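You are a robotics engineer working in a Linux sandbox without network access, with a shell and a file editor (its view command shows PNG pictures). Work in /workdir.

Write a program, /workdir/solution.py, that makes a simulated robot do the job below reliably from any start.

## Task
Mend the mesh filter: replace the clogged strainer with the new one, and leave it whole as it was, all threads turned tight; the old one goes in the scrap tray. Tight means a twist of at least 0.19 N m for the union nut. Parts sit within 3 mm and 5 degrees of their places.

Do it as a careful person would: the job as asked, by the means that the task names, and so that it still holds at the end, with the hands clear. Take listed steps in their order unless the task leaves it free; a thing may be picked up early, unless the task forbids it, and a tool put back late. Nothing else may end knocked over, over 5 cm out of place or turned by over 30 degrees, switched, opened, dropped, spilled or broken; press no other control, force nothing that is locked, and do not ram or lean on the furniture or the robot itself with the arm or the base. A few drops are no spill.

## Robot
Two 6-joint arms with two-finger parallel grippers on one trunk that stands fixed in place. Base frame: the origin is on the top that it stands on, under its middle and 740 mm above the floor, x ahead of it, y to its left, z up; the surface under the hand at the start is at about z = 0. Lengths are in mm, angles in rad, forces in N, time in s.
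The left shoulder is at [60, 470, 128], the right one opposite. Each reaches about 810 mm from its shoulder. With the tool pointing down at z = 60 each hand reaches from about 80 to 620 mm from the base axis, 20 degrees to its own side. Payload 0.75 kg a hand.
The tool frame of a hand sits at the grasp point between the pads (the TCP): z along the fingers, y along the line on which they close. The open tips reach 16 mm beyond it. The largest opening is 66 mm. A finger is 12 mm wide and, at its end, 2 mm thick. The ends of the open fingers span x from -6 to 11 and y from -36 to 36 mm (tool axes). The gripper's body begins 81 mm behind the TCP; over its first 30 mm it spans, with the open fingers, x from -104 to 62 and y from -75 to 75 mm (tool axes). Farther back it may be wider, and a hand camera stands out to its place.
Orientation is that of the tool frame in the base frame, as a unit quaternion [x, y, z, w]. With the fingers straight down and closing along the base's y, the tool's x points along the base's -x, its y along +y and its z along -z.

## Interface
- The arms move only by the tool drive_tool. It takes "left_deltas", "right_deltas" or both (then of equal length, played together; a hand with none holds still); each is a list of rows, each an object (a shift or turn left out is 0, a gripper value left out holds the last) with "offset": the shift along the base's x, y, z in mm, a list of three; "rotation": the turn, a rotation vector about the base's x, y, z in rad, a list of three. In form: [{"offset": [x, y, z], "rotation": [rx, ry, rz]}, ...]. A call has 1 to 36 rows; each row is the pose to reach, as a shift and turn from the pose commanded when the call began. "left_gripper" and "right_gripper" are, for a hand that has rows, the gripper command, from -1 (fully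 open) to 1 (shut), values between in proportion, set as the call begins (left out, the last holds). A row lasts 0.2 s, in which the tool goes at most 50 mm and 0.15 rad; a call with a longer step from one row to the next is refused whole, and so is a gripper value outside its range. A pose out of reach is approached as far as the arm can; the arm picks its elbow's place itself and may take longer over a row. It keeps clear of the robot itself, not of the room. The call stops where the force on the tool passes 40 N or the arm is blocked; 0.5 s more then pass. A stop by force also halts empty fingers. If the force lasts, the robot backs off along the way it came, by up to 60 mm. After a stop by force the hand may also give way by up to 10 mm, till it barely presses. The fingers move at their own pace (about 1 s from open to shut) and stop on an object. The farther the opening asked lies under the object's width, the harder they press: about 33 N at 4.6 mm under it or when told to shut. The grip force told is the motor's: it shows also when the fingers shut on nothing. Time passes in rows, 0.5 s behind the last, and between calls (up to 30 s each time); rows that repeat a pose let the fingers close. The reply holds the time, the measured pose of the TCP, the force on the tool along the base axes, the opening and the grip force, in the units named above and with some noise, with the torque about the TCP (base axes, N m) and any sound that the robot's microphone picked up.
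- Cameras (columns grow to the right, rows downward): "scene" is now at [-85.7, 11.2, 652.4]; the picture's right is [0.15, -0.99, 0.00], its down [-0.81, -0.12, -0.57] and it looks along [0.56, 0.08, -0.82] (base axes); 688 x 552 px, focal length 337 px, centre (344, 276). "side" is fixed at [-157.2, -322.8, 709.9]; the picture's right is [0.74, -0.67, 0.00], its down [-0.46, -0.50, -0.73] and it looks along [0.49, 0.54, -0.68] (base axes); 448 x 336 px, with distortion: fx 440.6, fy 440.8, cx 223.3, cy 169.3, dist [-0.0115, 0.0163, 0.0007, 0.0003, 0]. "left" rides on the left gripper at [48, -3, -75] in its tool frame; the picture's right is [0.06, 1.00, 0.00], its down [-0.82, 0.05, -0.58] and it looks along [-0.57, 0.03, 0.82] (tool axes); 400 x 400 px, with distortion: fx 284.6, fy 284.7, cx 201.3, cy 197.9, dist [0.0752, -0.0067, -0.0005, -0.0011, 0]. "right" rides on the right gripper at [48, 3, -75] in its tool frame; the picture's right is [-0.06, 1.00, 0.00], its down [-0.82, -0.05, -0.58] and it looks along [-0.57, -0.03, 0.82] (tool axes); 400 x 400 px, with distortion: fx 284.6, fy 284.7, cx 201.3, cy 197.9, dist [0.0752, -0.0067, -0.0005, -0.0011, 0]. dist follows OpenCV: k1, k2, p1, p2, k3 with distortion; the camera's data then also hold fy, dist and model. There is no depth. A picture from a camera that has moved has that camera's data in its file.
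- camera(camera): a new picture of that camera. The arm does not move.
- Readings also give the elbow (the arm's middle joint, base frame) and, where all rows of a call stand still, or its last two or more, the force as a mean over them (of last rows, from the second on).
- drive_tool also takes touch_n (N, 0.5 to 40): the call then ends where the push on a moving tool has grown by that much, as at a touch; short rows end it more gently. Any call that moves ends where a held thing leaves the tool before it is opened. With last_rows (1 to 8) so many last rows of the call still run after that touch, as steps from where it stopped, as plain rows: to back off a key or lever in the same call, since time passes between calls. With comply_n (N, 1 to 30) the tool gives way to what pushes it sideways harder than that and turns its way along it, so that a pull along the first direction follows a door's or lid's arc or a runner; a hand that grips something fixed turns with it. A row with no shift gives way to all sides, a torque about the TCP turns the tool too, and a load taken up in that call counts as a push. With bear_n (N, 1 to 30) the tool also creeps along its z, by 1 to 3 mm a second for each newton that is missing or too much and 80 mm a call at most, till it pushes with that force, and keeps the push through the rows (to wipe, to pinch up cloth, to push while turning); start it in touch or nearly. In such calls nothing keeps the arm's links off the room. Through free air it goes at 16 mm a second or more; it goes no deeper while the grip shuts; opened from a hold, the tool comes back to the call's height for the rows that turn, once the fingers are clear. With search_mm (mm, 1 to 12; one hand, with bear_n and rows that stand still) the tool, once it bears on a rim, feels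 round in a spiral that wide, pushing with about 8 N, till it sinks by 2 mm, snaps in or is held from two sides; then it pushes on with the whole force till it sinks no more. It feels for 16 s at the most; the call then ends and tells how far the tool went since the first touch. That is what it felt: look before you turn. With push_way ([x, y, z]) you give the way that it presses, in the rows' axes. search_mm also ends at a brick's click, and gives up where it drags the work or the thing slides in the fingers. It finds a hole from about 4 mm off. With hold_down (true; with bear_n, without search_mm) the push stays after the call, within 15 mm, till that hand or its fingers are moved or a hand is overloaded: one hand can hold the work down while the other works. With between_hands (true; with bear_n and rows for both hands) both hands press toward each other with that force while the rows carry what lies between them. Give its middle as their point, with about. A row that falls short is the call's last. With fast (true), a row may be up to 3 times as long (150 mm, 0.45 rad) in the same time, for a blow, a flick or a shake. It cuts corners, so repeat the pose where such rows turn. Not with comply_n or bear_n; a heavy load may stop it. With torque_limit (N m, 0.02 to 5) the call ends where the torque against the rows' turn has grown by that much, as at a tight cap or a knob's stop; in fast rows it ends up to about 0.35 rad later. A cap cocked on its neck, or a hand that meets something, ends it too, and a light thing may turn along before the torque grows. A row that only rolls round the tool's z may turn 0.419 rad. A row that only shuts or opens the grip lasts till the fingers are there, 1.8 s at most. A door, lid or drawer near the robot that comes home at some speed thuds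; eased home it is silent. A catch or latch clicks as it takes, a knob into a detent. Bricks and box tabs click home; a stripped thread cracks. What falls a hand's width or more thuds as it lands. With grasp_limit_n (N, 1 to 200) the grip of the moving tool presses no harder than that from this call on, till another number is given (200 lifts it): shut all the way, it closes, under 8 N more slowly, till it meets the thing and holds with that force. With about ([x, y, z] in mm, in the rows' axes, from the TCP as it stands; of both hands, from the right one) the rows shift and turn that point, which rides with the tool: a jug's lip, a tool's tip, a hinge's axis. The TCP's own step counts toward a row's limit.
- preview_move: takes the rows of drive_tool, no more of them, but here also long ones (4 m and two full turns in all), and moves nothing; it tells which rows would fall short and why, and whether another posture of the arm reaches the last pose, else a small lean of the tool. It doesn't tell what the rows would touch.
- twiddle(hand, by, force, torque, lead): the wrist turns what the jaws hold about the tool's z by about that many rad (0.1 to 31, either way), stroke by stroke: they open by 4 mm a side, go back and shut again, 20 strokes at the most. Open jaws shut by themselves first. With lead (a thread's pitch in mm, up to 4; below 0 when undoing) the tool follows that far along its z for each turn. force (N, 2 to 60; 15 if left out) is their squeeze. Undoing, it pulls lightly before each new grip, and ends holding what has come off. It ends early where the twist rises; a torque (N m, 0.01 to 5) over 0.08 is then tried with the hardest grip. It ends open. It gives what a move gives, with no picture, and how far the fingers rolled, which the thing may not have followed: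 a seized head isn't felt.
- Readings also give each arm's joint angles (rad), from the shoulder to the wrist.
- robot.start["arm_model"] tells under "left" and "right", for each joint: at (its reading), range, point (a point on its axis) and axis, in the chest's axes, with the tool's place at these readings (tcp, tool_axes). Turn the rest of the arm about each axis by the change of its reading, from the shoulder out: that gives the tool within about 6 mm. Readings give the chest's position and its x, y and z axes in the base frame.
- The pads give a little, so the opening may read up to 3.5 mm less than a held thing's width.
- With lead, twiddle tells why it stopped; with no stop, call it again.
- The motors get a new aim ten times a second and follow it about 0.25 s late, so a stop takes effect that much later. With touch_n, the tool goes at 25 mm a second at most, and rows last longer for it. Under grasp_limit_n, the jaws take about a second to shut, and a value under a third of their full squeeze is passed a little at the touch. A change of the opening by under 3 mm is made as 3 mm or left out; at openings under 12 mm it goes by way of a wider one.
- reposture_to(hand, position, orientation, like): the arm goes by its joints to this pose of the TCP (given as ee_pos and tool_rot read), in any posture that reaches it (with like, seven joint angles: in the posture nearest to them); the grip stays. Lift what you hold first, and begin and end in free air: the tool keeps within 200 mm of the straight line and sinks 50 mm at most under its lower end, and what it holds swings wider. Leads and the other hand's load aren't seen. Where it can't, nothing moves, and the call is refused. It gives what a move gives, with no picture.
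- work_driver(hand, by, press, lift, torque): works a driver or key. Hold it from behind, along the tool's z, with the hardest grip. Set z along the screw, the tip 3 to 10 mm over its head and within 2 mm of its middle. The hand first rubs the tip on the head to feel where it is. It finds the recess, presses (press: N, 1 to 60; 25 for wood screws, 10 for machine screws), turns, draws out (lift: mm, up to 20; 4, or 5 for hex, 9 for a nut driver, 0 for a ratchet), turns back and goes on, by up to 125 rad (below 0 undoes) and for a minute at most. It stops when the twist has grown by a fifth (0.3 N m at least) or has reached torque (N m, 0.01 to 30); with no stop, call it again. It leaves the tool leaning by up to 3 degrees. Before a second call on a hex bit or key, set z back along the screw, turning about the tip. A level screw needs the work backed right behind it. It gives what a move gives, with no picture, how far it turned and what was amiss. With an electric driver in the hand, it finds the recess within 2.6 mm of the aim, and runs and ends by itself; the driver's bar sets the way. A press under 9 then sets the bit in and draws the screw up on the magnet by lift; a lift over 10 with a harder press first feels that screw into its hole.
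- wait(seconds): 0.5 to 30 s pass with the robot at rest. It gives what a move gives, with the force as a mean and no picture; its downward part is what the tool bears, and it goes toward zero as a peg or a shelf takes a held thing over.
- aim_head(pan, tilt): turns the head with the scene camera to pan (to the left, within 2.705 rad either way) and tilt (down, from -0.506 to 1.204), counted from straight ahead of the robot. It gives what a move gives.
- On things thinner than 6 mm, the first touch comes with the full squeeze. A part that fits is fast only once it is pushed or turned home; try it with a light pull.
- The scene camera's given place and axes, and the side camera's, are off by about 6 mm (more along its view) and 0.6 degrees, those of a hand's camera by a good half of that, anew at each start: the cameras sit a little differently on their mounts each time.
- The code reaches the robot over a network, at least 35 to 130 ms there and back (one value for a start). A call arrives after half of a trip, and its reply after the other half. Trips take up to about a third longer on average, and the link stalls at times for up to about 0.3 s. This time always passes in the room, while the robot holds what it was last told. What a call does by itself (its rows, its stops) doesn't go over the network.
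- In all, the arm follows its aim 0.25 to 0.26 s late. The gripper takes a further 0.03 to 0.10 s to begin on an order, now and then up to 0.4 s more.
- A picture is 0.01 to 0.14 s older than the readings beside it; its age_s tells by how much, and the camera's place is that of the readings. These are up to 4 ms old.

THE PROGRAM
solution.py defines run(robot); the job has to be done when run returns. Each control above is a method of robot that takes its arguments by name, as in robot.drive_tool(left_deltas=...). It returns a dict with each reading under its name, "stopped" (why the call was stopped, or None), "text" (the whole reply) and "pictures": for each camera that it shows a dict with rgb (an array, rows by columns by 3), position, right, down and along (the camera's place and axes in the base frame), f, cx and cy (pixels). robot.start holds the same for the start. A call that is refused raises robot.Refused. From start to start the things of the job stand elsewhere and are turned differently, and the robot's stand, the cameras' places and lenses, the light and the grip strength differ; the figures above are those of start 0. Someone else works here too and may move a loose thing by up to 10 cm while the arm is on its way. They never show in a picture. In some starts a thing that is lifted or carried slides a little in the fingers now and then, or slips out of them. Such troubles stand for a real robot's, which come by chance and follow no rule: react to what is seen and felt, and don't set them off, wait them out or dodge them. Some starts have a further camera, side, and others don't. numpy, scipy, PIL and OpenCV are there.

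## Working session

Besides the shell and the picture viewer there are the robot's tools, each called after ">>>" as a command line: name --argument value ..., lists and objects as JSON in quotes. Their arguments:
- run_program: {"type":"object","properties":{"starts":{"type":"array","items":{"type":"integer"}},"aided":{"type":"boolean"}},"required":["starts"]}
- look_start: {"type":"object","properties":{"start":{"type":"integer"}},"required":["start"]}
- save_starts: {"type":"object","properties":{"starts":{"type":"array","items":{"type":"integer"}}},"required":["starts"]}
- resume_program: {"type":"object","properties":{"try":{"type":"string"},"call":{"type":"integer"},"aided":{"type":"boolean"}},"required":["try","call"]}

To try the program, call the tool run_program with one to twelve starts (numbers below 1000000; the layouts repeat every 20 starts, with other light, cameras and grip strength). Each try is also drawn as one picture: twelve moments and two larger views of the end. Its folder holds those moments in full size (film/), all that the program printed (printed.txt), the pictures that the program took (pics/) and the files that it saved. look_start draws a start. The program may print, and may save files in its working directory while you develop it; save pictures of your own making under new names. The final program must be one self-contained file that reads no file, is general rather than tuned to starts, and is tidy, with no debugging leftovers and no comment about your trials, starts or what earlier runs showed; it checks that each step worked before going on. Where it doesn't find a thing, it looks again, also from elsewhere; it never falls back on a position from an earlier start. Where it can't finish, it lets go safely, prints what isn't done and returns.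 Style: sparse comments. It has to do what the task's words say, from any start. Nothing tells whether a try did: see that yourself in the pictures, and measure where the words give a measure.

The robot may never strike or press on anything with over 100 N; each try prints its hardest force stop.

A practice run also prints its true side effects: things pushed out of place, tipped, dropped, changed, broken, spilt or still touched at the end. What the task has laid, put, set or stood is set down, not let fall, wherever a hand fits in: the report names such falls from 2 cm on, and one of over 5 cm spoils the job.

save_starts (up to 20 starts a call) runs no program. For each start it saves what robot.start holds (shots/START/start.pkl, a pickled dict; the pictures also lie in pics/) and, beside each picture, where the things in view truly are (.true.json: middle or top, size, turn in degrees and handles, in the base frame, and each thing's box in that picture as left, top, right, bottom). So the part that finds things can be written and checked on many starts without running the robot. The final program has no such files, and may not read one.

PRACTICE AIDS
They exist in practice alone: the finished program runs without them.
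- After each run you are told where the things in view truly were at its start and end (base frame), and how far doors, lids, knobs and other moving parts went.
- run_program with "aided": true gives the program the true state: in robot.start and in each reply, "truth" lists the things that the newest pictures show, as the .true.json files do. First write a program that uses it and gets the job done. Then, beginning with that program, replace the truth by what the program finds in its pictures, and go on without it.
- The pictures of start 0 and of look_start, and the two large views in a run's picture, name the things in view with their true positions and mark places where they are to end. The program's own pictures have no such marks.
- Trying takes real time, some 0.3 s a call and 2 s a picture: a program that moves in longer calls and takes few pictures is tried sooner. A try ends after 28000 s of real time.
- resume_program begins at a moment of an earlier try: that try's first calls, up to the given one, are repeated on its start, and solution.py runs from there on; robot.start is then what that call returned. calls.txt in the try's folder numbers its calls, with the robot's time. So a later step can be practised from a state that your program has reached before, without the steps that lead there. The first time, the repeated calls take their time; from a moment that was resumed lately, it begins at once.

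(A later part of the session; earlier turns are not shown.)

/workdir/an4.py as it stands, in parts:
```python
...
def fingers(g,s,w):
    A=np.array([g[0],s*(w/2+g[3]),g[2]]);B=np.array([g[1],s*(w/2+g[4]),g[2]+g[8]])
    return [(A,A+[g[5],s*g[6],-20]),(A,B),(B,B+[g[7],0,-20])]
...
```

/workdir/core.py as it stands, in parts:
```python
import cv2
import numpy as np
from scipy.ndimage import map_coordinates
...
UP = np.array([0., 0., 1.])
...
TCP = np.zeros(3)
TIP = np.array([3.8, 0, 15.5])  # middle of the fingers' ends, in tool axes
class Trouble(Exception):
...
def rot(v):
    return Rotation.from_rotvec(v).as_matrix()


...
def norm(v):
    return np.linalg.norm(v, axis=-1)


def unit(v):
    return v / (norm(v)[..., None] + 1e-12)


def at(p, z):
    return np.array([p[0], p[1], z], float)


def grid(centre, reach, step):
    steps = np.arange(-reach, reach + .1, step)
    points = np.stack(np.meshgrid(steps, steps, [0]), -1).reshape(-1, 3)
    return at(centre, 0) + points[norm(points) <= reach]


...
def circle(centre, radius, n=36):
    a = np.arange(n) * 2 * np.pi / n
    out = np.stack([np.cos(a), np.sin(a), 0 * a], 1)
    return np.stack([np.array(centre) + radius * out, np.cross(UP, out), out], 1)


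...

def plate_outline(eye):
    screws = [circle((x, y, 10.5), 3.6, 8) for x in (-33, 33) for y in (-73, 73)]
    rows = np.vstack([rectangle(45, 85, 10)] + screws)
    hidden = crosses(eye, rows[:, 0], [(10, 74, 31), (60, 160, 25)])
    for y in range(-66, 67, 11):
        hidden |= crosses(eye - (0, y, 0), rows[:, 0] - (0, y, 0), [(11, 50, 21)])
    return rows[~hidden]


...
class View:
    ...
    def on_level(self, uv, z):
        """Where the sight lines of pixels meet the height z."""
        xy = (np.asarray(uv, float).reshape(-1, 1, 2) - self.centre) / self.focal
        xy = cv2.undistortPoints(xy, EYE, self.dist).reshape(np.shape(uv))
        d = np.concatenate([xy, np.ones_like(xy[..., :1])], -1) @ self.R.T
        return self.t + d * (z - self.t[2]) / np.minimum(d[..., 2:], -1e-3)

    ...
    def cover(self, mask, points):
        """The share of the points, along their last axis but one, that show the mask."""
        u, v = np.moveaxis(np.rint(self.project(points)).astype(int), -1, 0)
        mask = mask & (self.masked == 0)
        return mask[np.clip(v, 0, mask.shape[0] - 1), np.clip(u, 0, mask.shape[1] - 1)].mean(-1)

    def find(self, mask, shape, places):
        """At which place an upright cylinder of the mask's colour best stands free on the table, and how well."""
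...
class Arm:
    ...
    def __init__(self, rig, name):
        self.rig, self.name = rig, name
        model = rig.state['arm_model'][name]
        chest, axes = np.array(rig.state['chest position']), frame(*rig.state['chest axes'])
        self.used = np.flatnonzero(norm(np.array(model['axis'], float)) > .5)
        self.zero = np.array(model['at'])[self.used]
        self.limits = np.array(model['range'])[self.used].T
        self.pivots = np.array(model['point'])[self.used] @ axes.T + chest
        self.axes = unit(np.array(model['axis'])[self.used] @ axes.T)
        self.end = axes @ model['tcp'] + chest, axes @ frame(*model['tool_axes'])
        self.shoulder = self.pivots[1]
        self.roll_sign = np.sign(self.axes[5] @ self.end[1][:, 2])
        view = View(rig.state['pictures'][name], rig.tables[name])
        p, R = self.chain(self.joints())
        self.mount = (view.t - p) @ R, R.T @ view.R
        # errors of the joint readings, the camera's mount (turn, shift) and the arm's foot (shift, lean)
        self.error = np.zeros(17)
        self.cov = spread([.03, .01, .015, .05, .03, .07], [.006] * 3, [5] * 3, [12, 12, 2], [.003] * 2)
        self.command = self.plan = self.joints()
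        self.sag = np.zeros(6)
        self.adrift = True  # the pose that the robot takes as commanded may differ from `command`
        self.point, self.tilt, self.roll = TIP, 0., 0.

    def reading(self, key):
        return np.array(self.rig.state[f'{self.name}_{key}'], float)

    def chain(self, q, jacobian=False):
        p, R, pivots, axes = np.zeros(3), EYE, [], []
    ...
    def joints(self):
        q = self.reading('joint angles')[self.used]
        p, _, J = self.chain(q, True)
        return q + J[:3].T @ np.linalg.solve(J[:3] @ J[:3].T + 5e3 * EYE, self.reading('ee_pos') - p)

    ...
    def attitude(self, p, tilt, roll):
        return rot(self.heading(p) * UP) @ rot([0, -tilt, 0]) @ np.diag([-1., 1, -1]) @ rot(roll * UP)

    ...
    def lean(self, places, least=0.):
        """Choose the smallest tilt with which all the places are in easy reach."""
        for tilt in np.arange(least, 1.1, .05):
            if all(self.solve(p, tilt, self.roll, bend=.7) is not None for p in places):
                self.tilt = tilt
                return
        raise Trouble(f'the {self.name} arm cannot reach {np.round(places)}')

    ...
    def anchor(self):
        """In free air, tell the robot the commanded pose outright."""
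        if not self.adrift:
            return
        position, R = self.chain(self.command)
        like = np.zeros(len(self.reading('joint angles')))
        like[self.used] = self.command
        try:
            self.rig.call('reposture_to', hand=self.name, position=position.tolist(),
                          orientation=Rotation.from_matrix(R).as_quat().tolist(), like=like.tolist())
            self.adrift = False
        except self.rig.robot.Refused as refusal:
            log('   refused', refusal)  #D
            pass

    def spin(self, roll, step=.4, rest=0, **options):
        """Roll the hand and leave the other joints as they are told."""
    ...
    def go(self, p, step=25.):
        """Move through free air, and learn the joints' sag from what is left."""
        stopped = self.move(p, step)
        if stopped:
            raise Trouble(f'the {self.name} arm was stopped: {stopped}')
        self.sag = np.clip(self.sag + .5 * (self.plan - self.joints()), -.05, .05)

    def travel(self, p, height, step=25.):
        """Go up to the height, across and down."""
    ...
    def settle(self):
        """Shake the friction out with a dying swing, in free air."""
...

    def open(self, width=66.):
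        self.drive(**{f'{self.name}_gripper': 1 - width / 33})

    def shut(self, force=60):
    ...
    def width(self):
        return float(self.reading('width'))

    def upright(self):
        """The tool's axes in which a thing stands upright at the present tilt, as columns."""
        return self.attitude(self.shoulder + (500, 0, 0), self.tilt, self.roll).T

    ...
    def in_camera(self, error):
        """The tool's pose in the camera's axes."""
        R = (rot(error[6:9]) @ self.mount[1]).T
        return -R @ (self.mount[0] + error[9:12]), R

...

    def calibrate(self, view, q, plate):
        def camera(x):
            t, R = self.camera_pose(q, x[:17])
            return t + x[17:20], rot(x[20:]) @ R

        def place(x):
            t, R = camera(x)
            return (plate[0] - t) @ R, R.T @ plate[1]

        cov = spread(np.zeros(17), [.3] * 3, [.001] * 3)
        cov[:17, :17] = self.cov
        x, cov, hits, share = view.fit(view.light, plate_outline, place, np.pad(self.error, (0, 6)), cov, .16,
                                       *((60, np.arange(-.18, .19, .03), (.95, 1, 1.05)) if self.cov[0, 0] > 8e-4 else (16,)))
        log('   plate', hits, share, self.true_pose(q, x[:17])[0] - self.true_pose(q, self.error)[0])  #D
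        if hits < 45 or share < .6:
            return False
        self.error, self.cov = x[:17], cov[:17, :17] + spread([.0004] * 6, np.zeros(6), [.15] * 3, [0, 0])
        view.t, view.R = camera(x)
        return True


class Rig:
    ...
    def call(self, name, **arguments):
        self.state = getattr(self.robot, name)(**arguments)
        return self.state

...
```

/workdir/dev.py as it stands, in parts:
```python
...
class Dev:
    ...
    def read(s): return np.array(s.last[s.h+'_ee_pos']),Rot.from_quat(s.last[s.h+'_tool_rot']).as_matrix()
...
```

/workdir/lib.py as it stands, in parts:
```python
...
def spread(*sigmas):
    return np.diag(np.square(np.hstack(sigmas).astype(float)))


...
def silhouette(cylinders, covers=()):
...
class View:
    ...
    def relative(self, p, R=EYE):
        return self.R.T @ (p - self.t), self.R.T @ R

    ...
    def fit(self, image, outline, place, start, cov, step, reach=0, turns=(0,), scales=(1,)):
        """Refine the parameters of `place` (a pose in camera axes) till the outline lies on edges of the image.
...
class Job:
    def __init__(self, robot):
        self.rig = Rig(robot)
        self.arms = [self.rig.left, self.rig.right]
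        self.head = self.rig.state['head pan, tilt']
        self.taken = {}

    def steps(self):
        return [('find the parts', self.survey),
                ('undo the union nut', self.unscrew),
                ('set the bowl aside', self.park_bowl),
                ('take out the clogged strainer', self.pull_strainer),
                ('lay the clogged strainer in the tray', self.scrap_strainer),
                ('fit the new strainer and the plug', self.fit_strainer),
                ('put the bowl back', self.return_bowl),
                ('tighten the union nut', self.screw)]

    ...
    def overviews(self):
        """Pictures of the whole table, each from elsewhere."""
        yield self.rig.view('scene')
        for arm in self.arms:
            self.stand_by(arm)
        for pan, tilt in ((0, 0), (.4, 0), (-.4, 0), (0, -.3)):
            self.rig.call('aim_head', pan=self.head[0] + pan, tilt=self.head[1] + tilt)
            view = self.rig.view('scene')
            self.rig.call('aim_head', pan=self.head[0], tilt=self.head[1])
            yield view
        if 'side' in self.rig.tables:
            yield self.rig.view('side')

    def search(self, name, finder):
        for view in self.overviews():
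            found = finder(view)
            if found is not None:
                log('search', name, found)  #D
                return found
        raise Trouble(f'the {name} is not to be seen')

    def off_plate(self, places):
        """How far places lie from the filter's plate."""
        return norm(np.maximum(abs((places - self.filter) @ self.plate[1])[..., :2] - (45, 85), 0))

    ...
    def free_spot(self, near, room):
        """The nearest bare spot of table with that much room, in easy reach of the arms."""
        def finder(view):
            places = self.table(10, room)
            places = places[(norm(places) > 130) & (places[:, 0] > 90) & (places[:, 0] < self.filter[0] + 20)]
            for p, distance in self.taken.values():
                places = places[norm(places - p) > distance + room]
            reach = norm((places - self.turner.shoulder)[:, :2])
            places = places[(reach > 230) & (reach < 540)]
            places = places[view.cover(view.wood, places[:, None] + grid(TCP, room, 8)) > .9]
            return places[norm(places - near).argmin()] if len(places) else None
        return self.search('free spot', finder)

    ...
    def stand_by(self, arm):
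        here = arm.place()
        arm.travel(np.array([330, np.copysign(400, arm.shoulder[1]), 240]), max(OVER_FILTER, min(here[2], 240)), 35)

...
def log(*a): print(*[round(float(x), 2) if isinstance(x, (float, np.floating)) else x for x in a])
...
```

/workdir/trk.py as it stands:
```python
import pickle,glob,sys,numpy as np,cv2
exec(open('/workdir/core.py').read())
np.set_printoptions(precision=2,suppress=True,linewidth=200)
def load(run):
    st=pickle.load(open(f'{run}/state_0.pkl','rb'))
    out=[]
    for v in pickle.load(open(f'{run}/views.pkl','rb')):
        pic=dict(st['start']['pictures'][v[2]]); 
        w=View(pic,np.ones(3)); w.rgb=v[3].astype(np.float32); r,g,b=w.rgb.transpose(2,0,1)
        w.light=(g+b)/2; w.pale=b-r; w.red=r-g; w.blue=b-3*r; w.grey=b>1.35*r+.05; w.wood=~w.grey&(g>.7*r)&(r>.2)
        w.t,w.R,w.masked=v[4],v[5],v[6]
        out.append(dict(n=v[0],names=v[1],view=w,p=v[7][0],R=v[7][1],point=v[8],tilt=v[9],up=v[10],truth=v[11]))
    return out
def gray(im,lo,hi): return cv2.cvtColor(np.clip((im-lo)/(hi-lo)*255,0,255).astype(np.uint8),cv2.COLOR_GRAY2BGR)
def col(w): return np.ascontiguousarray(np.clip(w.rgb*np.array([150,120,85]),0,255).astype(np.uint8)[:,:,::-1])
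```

```bash
cd /workdir; cat > t9.py <<'E'
from trk import *
PL=silhouette([(8,11,float(sys.argv[1])),(11,25,float(sys.argv[2]))])
def cam(d):
    w=d['view']; return w.relative(d['p']-d['R']@d['point'],d['R'])
def follow(d,foot,sig,up):
    w=d['view']; t,T=cam(d)
    x,c,h,sh=w.fit(w.red,PL,lambda x:(t+T@(foot+up@x),T@up),np.zeros(3),spread(*sig),.15,14,scales=(.92,.96,1))
    return x,h,sh
A=[]
for run in sorted(glob.glob('runs/02[34]_*')):
    V=[d for d in load(run) if d['names'][0]=='plug']; s_=run[14:].ljust(7)
    d=V[0]; up=d['up']; foot=d['point']+54*up[:,2]; x,h,sh=follow(d,foot,(2,1,2),up); foot=foot+up@x; s_+=f'{h} {sh:.2f} {x.round(1)}'.ljust(26); A.append([*x,sh])
    for d in V:
        x,h,sh=follow(d,foot,(.5,.3,4),up)
        s_+=f"| {x[0]:4.1f} {x[2]:4.1f} {h} {sh:.2f} "
    if len(sys.argv)>3: print(s_)
print(np.mean(A,0),np.std(A,0))
E
python3 t9.py 14 6.2; python3 t9.py 13.9 6.0;  python3 t9.py 13.9 5.8; python3 t9.py 14.1 5.9 v
```

```text
[ 1.96 -0.08 -2.77  0.88] [0.68 0.2  0.77 0.07]
[ 1.44 -0.05 -2.08  0.89] [0.67 0.2  0.77 0.06]
[ 1.18 -0.03 -1.63  0.91] [0.69 0.2  0.78 0.07]
100    35 0.88 [ 1.6 -0.3 -2.5]  |  0.1 -0.1 34 0.85 | -0.1  0.4 35 0.88 |  0.4 -0.3 32 0.82 |  0.9 -0.2 29 0.81 
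101    34 0.92 [ 2.8  0.  -2.8]  |  0.0 -0.1 34 0.92 | -0.6  1.0 33 0.92 |  0.1 -0.3 35 0.92 |  0.5 -0.2 33 0.92 
102    36 0.97 [ 1.8  0.2 -1.6]  |  0.0 -0.0 36 0.97 | -0.2  0.3 36 0.97 |  0.5 -0.2 34 0.92 |  0.3  0.6 31 0.91 
104    27 0.96 [ 1.7  0.  -1.9]  |  0.0 -0.1 27 0.96 |  0.1  0.1 28 0.97 |  0.3 -0.9 27 0.96 |  0.9 -0.1 27 0.93 
105    28 0.97 [ 2.3  0.2 -2.5]  |  0.1 -0.1 28 0.97 | -0.8  0.7 27 0.93 | -0.1  0.4 26 0.90 |  0.1 -0.2 27 0.93 
106    35 0.92 [-0.  -0.2 -2.9]  |  0.1 -0.1 36 0.95 |  0.1  0.9 34 0.89 |  0.5  0.2 33 0.87 |  0.4  0.0 34 0.89 
107    33 0.94 [ 1.7  0.1 -2.7]  |  0.0 -0.0 33 0.94 |  0.2  1.1 34 0.94 |  0.5  0.2 34 0.97 |  0.5  1.4 29 0.94 
109    29 0.88 [ 1.6 -0.1 -1.8]  |  0.1 -0.1 28 0.85 | -0.2  0.1 27 0.84 |  0.3 -0.6 29 0.91 |  0.7 -0.9 26 0.93 
111    32 0.86 [ 1.8  0.  -1.7]  |  0.0 -0.0 32 0.86 | -0.4  0.4 32 0.86 | -0.3 -0.2 32 0.84 |  0.3  0.8 31 0.89 
112    34 0.97 [ 1.7 -0.1 -2. ]  |  0.0 -0.1 33 0.94 | -0.3  0.5 35 1.00 |  1.2  0.2 35 1.00 |  0.5  0.2 33 1.00 
117    38 0.95 [ 2.2 -0.  -2.5]  |  0.0 -0.0 38 0.95 | -0.7  0.0 37 0.93 | -0.6 -0.4 39 0.97 |  0.2  0.7 36 0.97 
118    39 0.97 [ 1.8 -0.3 -3. ]  |  0.1 -0.1 39 1.00 | -0.2  0.7 33 0.82 | -0.0 -0.2 35 0.88 |  0.8  2.5 34 0.92 
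142930 33 0.94 [ 1.8 -0.  -1.8]  |  0.1 -0.1 33 0.94 | -0.1  0.2 33 0.94 |  0.3 -2.9 37 0.95 |  0.9 -0.2 30 0.91 
261836 34 0.97 [ 3.   0.2 -2.1]  |  0.0 -0.1 34 0.97 | -0.2  0.3 31 0.89 |  0.2 -0.5 34 0.97 |  0.4 -0.2 30 0.88 
26587  32 0.94 [ 1.1 -0.2 -1.2]  |  0.0 -0.0 32 0.94 |  0.3  0.2 34 1.00 |  0.4 -0.5 34 0.97 |  0.4 -0.2 32 0.97 
318703 31 0.79 [ 2.  -0.5 -5.2]  |  0.1 -0.1 32 0.82 |  0.2 -0.2 32 0.82 | -0.1 -4.0 34 0.85 
470562 36 0.97 [ 2.5 -0.2 -1.6]  |  0.0 -0.0 36 0.97 | -0.1  0.3 34 0.94 |  0.0  0.0 36 0.97 |  0.1 -0.2 33 0.92 
48213  30 0.81 [ 1.4 -0.1 -2.1]  |  0.1 -0.1 30 0.81 | -0.0  0.2 31 0.86 |  0.4 -0.3 35 0.92 |  0.4 -0.6 31 0.89 
55019  36 0.97 [ 2.3 -0.4 -2.6]  |  0.1 -0.1 36 0.97 | -0.1  0.4 34 0.94 |  0.9  0.1 35 0.95 |  0.7  0.0 34 0.97 
604124 35 0.95 [ 1.9 -0.1 -2.1]  |  0.0 -0.1 35 0.95 | -0.0  0.6 33 0.92 |  0.3 -0.6 32 0.86 |  0.7  0.1 31 0.91 
730414 35 1.00 [ 1.2 -0.1 -1.4]  |  0.0 -0.0 35 1.00 |  0.1  0.2 34 0.97 |  0.3 -0.7 33 0.94 |  0.5 -0.1 33 0.94 
877728 32 1.00 [ 3.5  0.3 -2.6]  |  0.1 -0.1 32 1.00 | -0.2  0.2 28 0.90 |  0.1 -1.0 29 0.91 | -0.2 -0.7 27 0.87 
9915   34 0.89 [ 0.8 -0.3 -2.5]  |  0.1 -0.1 35 0.92 | -0.2  0.4 34 0.89 |  0.4 -0.3 29 0.76 |  0.4 -0.4 28 0.74 
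993451 34 0.97 [ 1.9  0.1 -2.9]  |  0.0 -0.0 34 0.97 | -0.0 -1.1 36 0.92 |  0.9 -1.8 38 0.97 |  1.2  1.3 26 0.84 
[ 1.85 -0.06 -2.35  0.93] [0.7  0.2  0.77 0.05]
```

```bash
cd /workdir; python3 t9.py 13.6 5.8; python3 t9.py 13.5 5.7; python3 t9.py 13.6 5.5; python3 t9.py 13.4 5.8;  python3 t9.py 13.55 5.6 v | cut -c1-36; grep -h "press" runs/024_start9915/printed.txt | tail -22 | cut -c1-130
```

```text
[ 0.41 -0.   -0.93  0.85] [0.65 0.21 0.8  0.08]
[ 0.02  0.03 -0.47  0.83] [0.64 0.22 0.82 0.07]
[-0.    0.04 -0.24  0.88] [0.67 0.21 0.81 0.06]
[-0.09  0.02 -0.49  0.8 ] [0.62 0.22 0.83 0.08]
100    31 0.78 [-0.4 -0.3 -0.5]  |  
101    32 0.84 [ 1.   0.1 -0.8]  |  
102    31 0.84 [-0.1  0.4  0.3]  | -
104    29 0.97 [-0.1  0.1  0.3]  | -
105    28 0.97 [ 0.5  0.3 -0.3]  |  
106    33 0.85 [-1.7 -0.  -1. ]  | -
107    35 0.97 [-0.2  0.1 -0.5]  |  
109    29 0.85 [-0.2 -0.1  0.4]  | -
111    32 0.84 [-0.1  0.1 -0.2]  |  
112    34 0.97 [-0.3 -0.   0.1]  | -
117    38 0.95 [ 0.2 -0.  -0.9]  |  
118    34 0.83 [-0.2 -0.3 -1.5]  |  
142930 28 0.80 [0.1 0.1 0. ]     |  
261836 34 0.94 [1.  0.4 0.2]     |  
26587  31 0.89 [-0.7 -0.1  0.8]  | -
318703 31 0.79 [ 0.3 -0.5 -3.1]  |  
470562 32 0.84 [0.6 0.1 0.3]     |  
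48213  29 0.78 [-0.2  0.1 -0.3]  |  
55019  36 0.95 [ 0.4 -0.1 -0.5]  |  
604124 31 0.84 [0.1 0.  0.1]     |  
730414 30 0.86 [-0.6 -0.1  0.5]  | -
877728 33 0.97 [ 1.6  0.4 -0.2]  |  
9915   31 0.82 [-0.9 -0.2 -0.5]  | -
993451 32 0.86 [-0.2  0.2 -1.2]  |  
[ 0.    0.03 -0.35  0.87] [0.66 0.22
39 press 6 r [217.7  -95.37  77.83] tilt [-0.01  2.  ] F [-0.3 -2.5  2.8] Tz -0.03 w 66.1
86 press 4 r [ 148.39 -234.      0.61] tilt [ 0. -0.] F [ 2.2  4.3 10.5] Tz -0.02 w 12.6
87 press 4 r [ 148.42 -233.17    0.6 ] tilt [ 0. -0.] F [ 1.5  3.5 12.4] Tz -0.03 w 12.6
135 press 4 l [174.82 123.66  17.48] tilt [-0.01 -0.01] F [ 0.7 -1.2  4.4] Tz 0.01 w 23.8
156 press 6 r [ 254.32 -224.19   58.99] tilt [ 0.01 -0.  ] F [ 1.5  1.8 12.9] Tz -0.04 w 12.6
157 press 12 r [ 253.65 -225.     57.4 ] tilt [ 0. -0.] F [ 1.6  0.  15.9] Tz -0.01 w 12.6
158 press 18 r [ 251.82 -226.33   55.35] tilt [-0.01 -0.  ] F [ 2.8  3.1 21.7] Tz -0.01 w 12.6
159 press 23 r [ 252.29 -226.71   54.71] tilt [-0.01  0.01] F [ 2.   0.7 30.3] Tz -0.01 w 12.6
160 press 0 r [ 253.1  -225.48   54.51] tilt [-0. -0.] F [-2.1 -2.7  8.6] Tz -0.02 w 12.6
174 press 6 r [217.76 -96.68  49.6 ] tilt [-0. -0.] F [ 0.4 -1.3  5.4] Tz 0.01 w 12.6
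175 press 10 r [217.89 -95.97  49.51] tilt [0. 0.] F [ 2.2  3.8 18.5] Tz 0.02 w 12.6
176 press 16 r [217.89 -95.97  49.51] tilt [0. 0.] F [ 4.   7.1 25.7] Tz -0.02 w 12.6
177 press 0 r [218.   -95.88  49.49] tilt [0. 0.] F [2.8 2.4 9.1] Tz -0.02 w 12.6
212 press 6 r [217.52 -96.    50.04] tilt [-0.01  0.  ] F [ 0.8  1.  11.2] Tz -0.01 w 12.6
213 press 8 r [217.51 -96.12  49.94] tilt [-0.01  0.  ] F [ 1.7  2.3 15.6] Tz 0.01 w 12.6
214 press 0 r [218.32 -94.51  50.12] tilt [0. 0.] F [ 1.8  3.7 11.3] Tz -0.04 w 12.6
227 press 6 r [218.09 -94.98  77.66] tilt [-0.01 -2.2 ] F [-0.4 -1.6  6.6] Tz -0.02 w 65.8
252 press 6 r [216.   -94.69  77.91] tilt [-0.   -0.03] F [-1.2 -0.9  6.4] Tz 0.02 w 66.1
```

```bash
cd /workdir; cp core.py core_v3.py; cp job.py job_v3.py; python3 - <<'E'
s=open('core.py').read()
def rep(a,b):
    global s
    assert s.count(a)==1,(s.count(a),a)
    s=s.replace(a,b)
rep("import cv2\n","from collections import namedtuple\nfrom contextlib import suppress\n\nimport cv2\n")
rep('''def plate_outline(eye):''','''def tube(foot, top, radius, bore):
    outer, ring = silhouette([(foot, top, radius)]), circle((0, 0, top), bore)
    ring[:, 2] *= -1
    return lambda eye: np.vstack([outer(eye), ring[ring[:, 2, :2] @ unit(eye[:2]) < .3]])


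def plate_outline(eye):''')
rep('''        self.point, self.tilt, self.roll = TIP, 0., 0.

    def reading''','''        self.point, self.tilt, self.roll = TIP, 0., 0.
        self.held = None

    def reading''')
rep('''            self.adrift = True
        return state['stopped']
''','''            self.adrift = True
        if self.held and self.width() < 6.5:
            part, self.held, self.point = self.held, None, TIP
            self.plan = self.joints()
            raise Trouble(f'the {part.name} slipped out of the fingers')
        return state['stopped']
''')
rep('''        try:
            self.rig.call('reposture_to', hand=self.name, position=position.tolist(),
                          orientation=Rotation.from_matrix(R).as_quat().tolist(), like=like.tolist())
            self.adrift = False
        except self.rig.robot.Refused as refusal:
            log('   refused', refusal)  #D
            pass
''','''        with suppress(self.rig.robot.Refused):
            self.rig.call('reposture_to', hand=self.name, position=position.tolist(),
                          orientation=Rotation.from_matrix(R).as_quat().tolist(), like=like.tolist())
            self.adrift = False
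''')
rep('''    def open(self, width=66.):
''','''    def open(self, width=66.):
        self.held = None
''')
rep('''    def calibrate(self, view, q, plate):''','''    def follow(self):
        """Measure how the held part hangs in the fingers, and set `point` and `tilt` to match."""
        view, part = self.look(), self.held
        t, T = self.in_camera(self.error)

        def in_tool(x):
            turn = rot([*x[3:], 0])
            return TIP + x[:3] + turn @ (self.point - TIP), turn @ self.upright()

        def place(x):
            p, R = in_tool(x)
            return t + T @ p, T @ R

        x, _, hits, share = view.fit(getattr(view, part.colour), part.outline, place, np.zeros(5), spread(part.play),
                                     part.step, 14, scales=(.92, .96, 1, 1.04))
        followed(self, view, x, in_tool(x)[0], hits, share)  #D
        if hits > 18 and share > .45:
            self.point, self.tilt = in_tool(x)[0], self.tilt + x[4]
        return view

    def calibrate(self, view, q, plate):''')
open('core.py','w').write(s)
E
cat > job.py <<'E'


# Heights over the table when the filter is whole, and sizes of its parts.
SEAT, RIM, FLANGE, SHOULDER = 50., 58., 115., 142.
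LENGTH, SPIGOT = 62., 8.
ON_NIPPLE = 77.  # height of the TCP when the palm rests on the bowl's nipple
OVER_FILTER, OVER_PARTS = 185., 145.
TIGHT = .33  # N m over the wrist's friction
STROKE = 2.

# How a part shows: colour, contrast of its outline, the outline over its foot, and its play in the fingers.
Part = namedtuple('Part', 'name colour step outline play', defaults=[None] * 4)
BOWL = Part('bowl', 'blue', .5, tube(16, 82, 23, 20), (2, 1, 4, .02, .06))
PARKED_BOWL = Part('bowl', 'blue', .8, silhouette([(18, 84, 23)]))
PLUG = Part('plug', 'red', .15, silhouette([(8, 11, 13.6), (11, 25, 5.6)]), (.7, .5, 4, .001, .001))
PLUGGED = PLUG._replace(name='plugged strainer', outline=silhouette([(62, 65, 13.6), (65, 79, 5.6)]))
NEW = Part('new strainer', 'pale', .3, silhouette([(0, 7, 13), (7, 55, 12.4), (55, 62, 13)]))
CLOGGED = Part('clogged strainer')


class Job:
    def __init__(self, robot):
        self.rig = Rig(robot)
        self.arms = [self.rig.left, self.rig.right]
        self.head = self.rig.state['head pan, tilt']
        self.taken = {}

    def steps(self):
        return [('find the parts', self.survey),
                ('undo the union nut', self.unscrew),
                ('set the bowl aside', self.park_bowl),
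                ('take out the clogged strainer and pull its plug', self.pull_strainer),
                ('lay the clogged strainer in the tray', self.scrap_strainer),
                ('plug the new strainer', self.fit_plug),
                ('seat the new strainer', self.seat_strainer),
                ('put the bowl back', self.return_bowl),
                ('tighten the union nut', self.screw)]

    # Looking

    def overviews(self):
        """Pictures of the whole table, each from elsewhere."""
        yield self.rig.view('scene')
        for arm in self.arms:
            self.stand_by(arm)
        for pan, tilt in ((0, 0), (.4, 0), (-.4, 0), (0, -.3)):
            self.rig.call('aim_head', pan=self.head[0] + pan, tilt=self.head[1] + tilt)
            view = self.rig.view('scene')
            self.rig.call('aim_head', pan=self.head[0], tilt=self.head[1])
            yield view
        if 'side' in self.rig.tables:
            yield self.rig.view('side')

    def search(self, name, finder):
        for view in self.overviews():
            found = finder(view)
            if found is not None:
                log('search', name, found)  #D
                return found
        raise Trouble(f'the {name} is not to be seen')

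    def off_plate(self, places):
        """How far places lie from the filter's plate."""
        return norm(np.maximum(abs((places - self.filter) @ self.plate[1])[..., :2] - (45, 85), 0))

    def table(self, step, clear=10):
        places = grid(self.filter, 480, step)
        keep = (self.off_plate(places) > clear) & (norm(places) > 75) & (places[:, 0] > -20)
        for arm in self.arms:
            keep &= norm((places - arm.shoulder)[:, :2]) > 130
        return places[keep]

    def find_plate(self, view):
        _, _, stats, centres = cv2.connectedComponentsWithStats((view.blue > .1).astype(np.uint8))
        best, found = 30, None
        for k in 1 + np.argsort(-stats[1:, 4])[:8]:
            p = view.on_level(centres[k], 85)[:2]
            for yaw in np.arange(12) * np.pi / 12 if stats[k, 4] > 40 and norm(p) < 700 else ():
                x, _, hits, share = view.fit(view.light, plate_outline, lambda x: view.relative(at(x, 0), rot(x[2] * UP)),
                                             [*p, yaw], spread(15, 15, .3), .16, 6, (-.1, 0, .1))
                if hits * share > best and share > .55 and norm(x[:2] - p) < 20:
                    best, found = hits * share, (at(x, 0), rot(x[2] * UP))
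        return found

    def find_tray(self, view):
        p, score = view.find(view.grey, (4, 20, 48, 58), self.table(8, 45))
        for _ in range(4):
            places = grid(p, 100, 4)
            share = view.cover(view.grey, places[:, None] + 15 * UP) * (self.off_plate(places) > 10)
            p = share @ places / (share.sum() + 1e-9)
        log('   tray', p, score)  #D
        return p if score > .72 else None

    def find_strainer(self, view, places=None):
        p, score = view.find(view.grey & (view.blue < 0), (0, LENGTH, 13, 7), self.table(4) if places is None else places)
        log('   strainer', p, score)  #D
        return p if score > .68 else None

    def find_bowl(self, view, places=None):
        """The bowl's foot: on the filter, or on the table."""
        def blue(p):
            return view.cover(view.blue > 0, p + 23 * unit(at(view.t - p, 0)) + np.arange(30, 80, 5)[:, None] * UP)
        log('   bowl on filter', blue(at(self.filter, SEAT)))  #D
        if places is None and blue(at(self.filter, SEAT)) > .6:
            return at(self.filter, SEAT)
        p, score = view.find(view.grey, (20, 84, 23, 14), self.table(5, 25) if places is None else places)
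        log('   bowl', p, score, blue(p))  #D
        return p if score > .6 and blue(p) > .4 else None

    def free_spot(self, arm, near, room):
        """The nearest bare spot of table with that much room, in easy reach of the arm."""
        def finder(view):
            places = self.table(10, room)
            places = places[(norm(places) > 130) & (places[:, 0] > 90) & (places[:, 0] < self.filter[0] + 20)]
            for p, distance in self.taken.values():
                places = places[norm(places - p) > distance + room]
            reach = norm((places - arm.shoulder)[:, :2])
            places = places[(reach > 230) & (reach < 540)]
            places = places[view.cover(view.wood, places[:, None] + grid(TCP, room, 8)) > .9]
            return places[norm(places - near).argmin()] if len(places) else None
        return self.search('free spot', finder)

    def measure(self, view, part, p, sigmas=(4, 4, .01)):
        """Where a part that stands upright near p is by its outline, or None."""
        x, _, hits, share = view.fit(getattr(view, part.colour), part.outline, view.relative, p, spread(*sigmas), part.step, 8)
        log('   outline', part.name, x, 'moved', x - p, hits, share)  #D
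        return x if hits > 20 and share > .45 else None

    def approach(self, arm, part, finder, p, middle, hover):
        """Come to hover over a loose part last seen at p. Returns its place as the hand's camera measures it."""
        def look():
            view = arm.look()
            view.masked |= cv2.dilate((view.red > .45 * view.rgb[..., 0]).astype(np.uint8), np.ones((5, 5), np.uint8))
            return view

        point = arm.point
        for _ in range(5):
            p = self.search(part.name, finder) if p is None else p
            arm.lean([at(p, OVER_PARTS)], arm.tilt) if not arm.held else None
            arm.travel(at(p, OVER_PARTS), OVER_PARTS)
            arm.go(at(p, middle) + arm.attitude(p, arm.tilt, 0) @ (point - (8, 0, 170 - middle)))
            view = look()
            aimed, p = p, finder(view, grid(p, 60, 2))
            p = p if p is None else self.measure(view, part, p)
            if p is not None and norm(p - aimed) < 20:
                arm.go(at(p, hover))
                arm.settle()
                p = self.measure(look(), part, p, (2, 2, .01))
                if p is not None:
                    return p
        raise Trouble(f'the {part.name} could not be made out')
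E
grep -n "outline\|search new\|search bowl" runs/024_start{9915,26587}/printed.txt | head -20
```

```text
runs/024_start9915/printed.txt:7:search new strainer [ 255.71 -223.26    0.  ]
runs/024_start9915/printed.txt:42:search new strainer [ 255.04 -224.59    0.  ]
runs/024_start9915/printed.txt:74:search new strainer [ 255.71 -223.26    0.  ]
runs/024_start9915/printed.txt:76:   outline [ 253.58 -223.84   -0.  ] 76 0.88
runs/024_start9915/printed.txt:99:search bowl [ 146.71 -227.26    0.  ]
runs/024_start9915/printed.txt:101:   outline [ 148.13 -233.64    0.  ] 59 0.7
runs/024_start9915/printed.txt:141:   outline [217.06 -95.83  47.79] 40 0.6
runs/024_start26587/printed.txt:7:search new strainer [ 254.35 -245.72    0.  ]
runs/024_start26587/printed.txt:43:search new strainer [ 254.35 -245.72    0.  ]
runs/024_start26587/printed.txt:73:search new strainer [ 254.35 -245.72    0.  ]
runs/024_start26587/printed.txt:75:   outline [ 251.1 -245.7   -0. ] 86 0.99
runs/024_start26587/printed.txt:96:search bowl [ 185.02 -135.72    0.  ]
runs/024_start26587/printed.txt:98:   outline [ 188.39 -134.87    0.  ] 48 0.57
```

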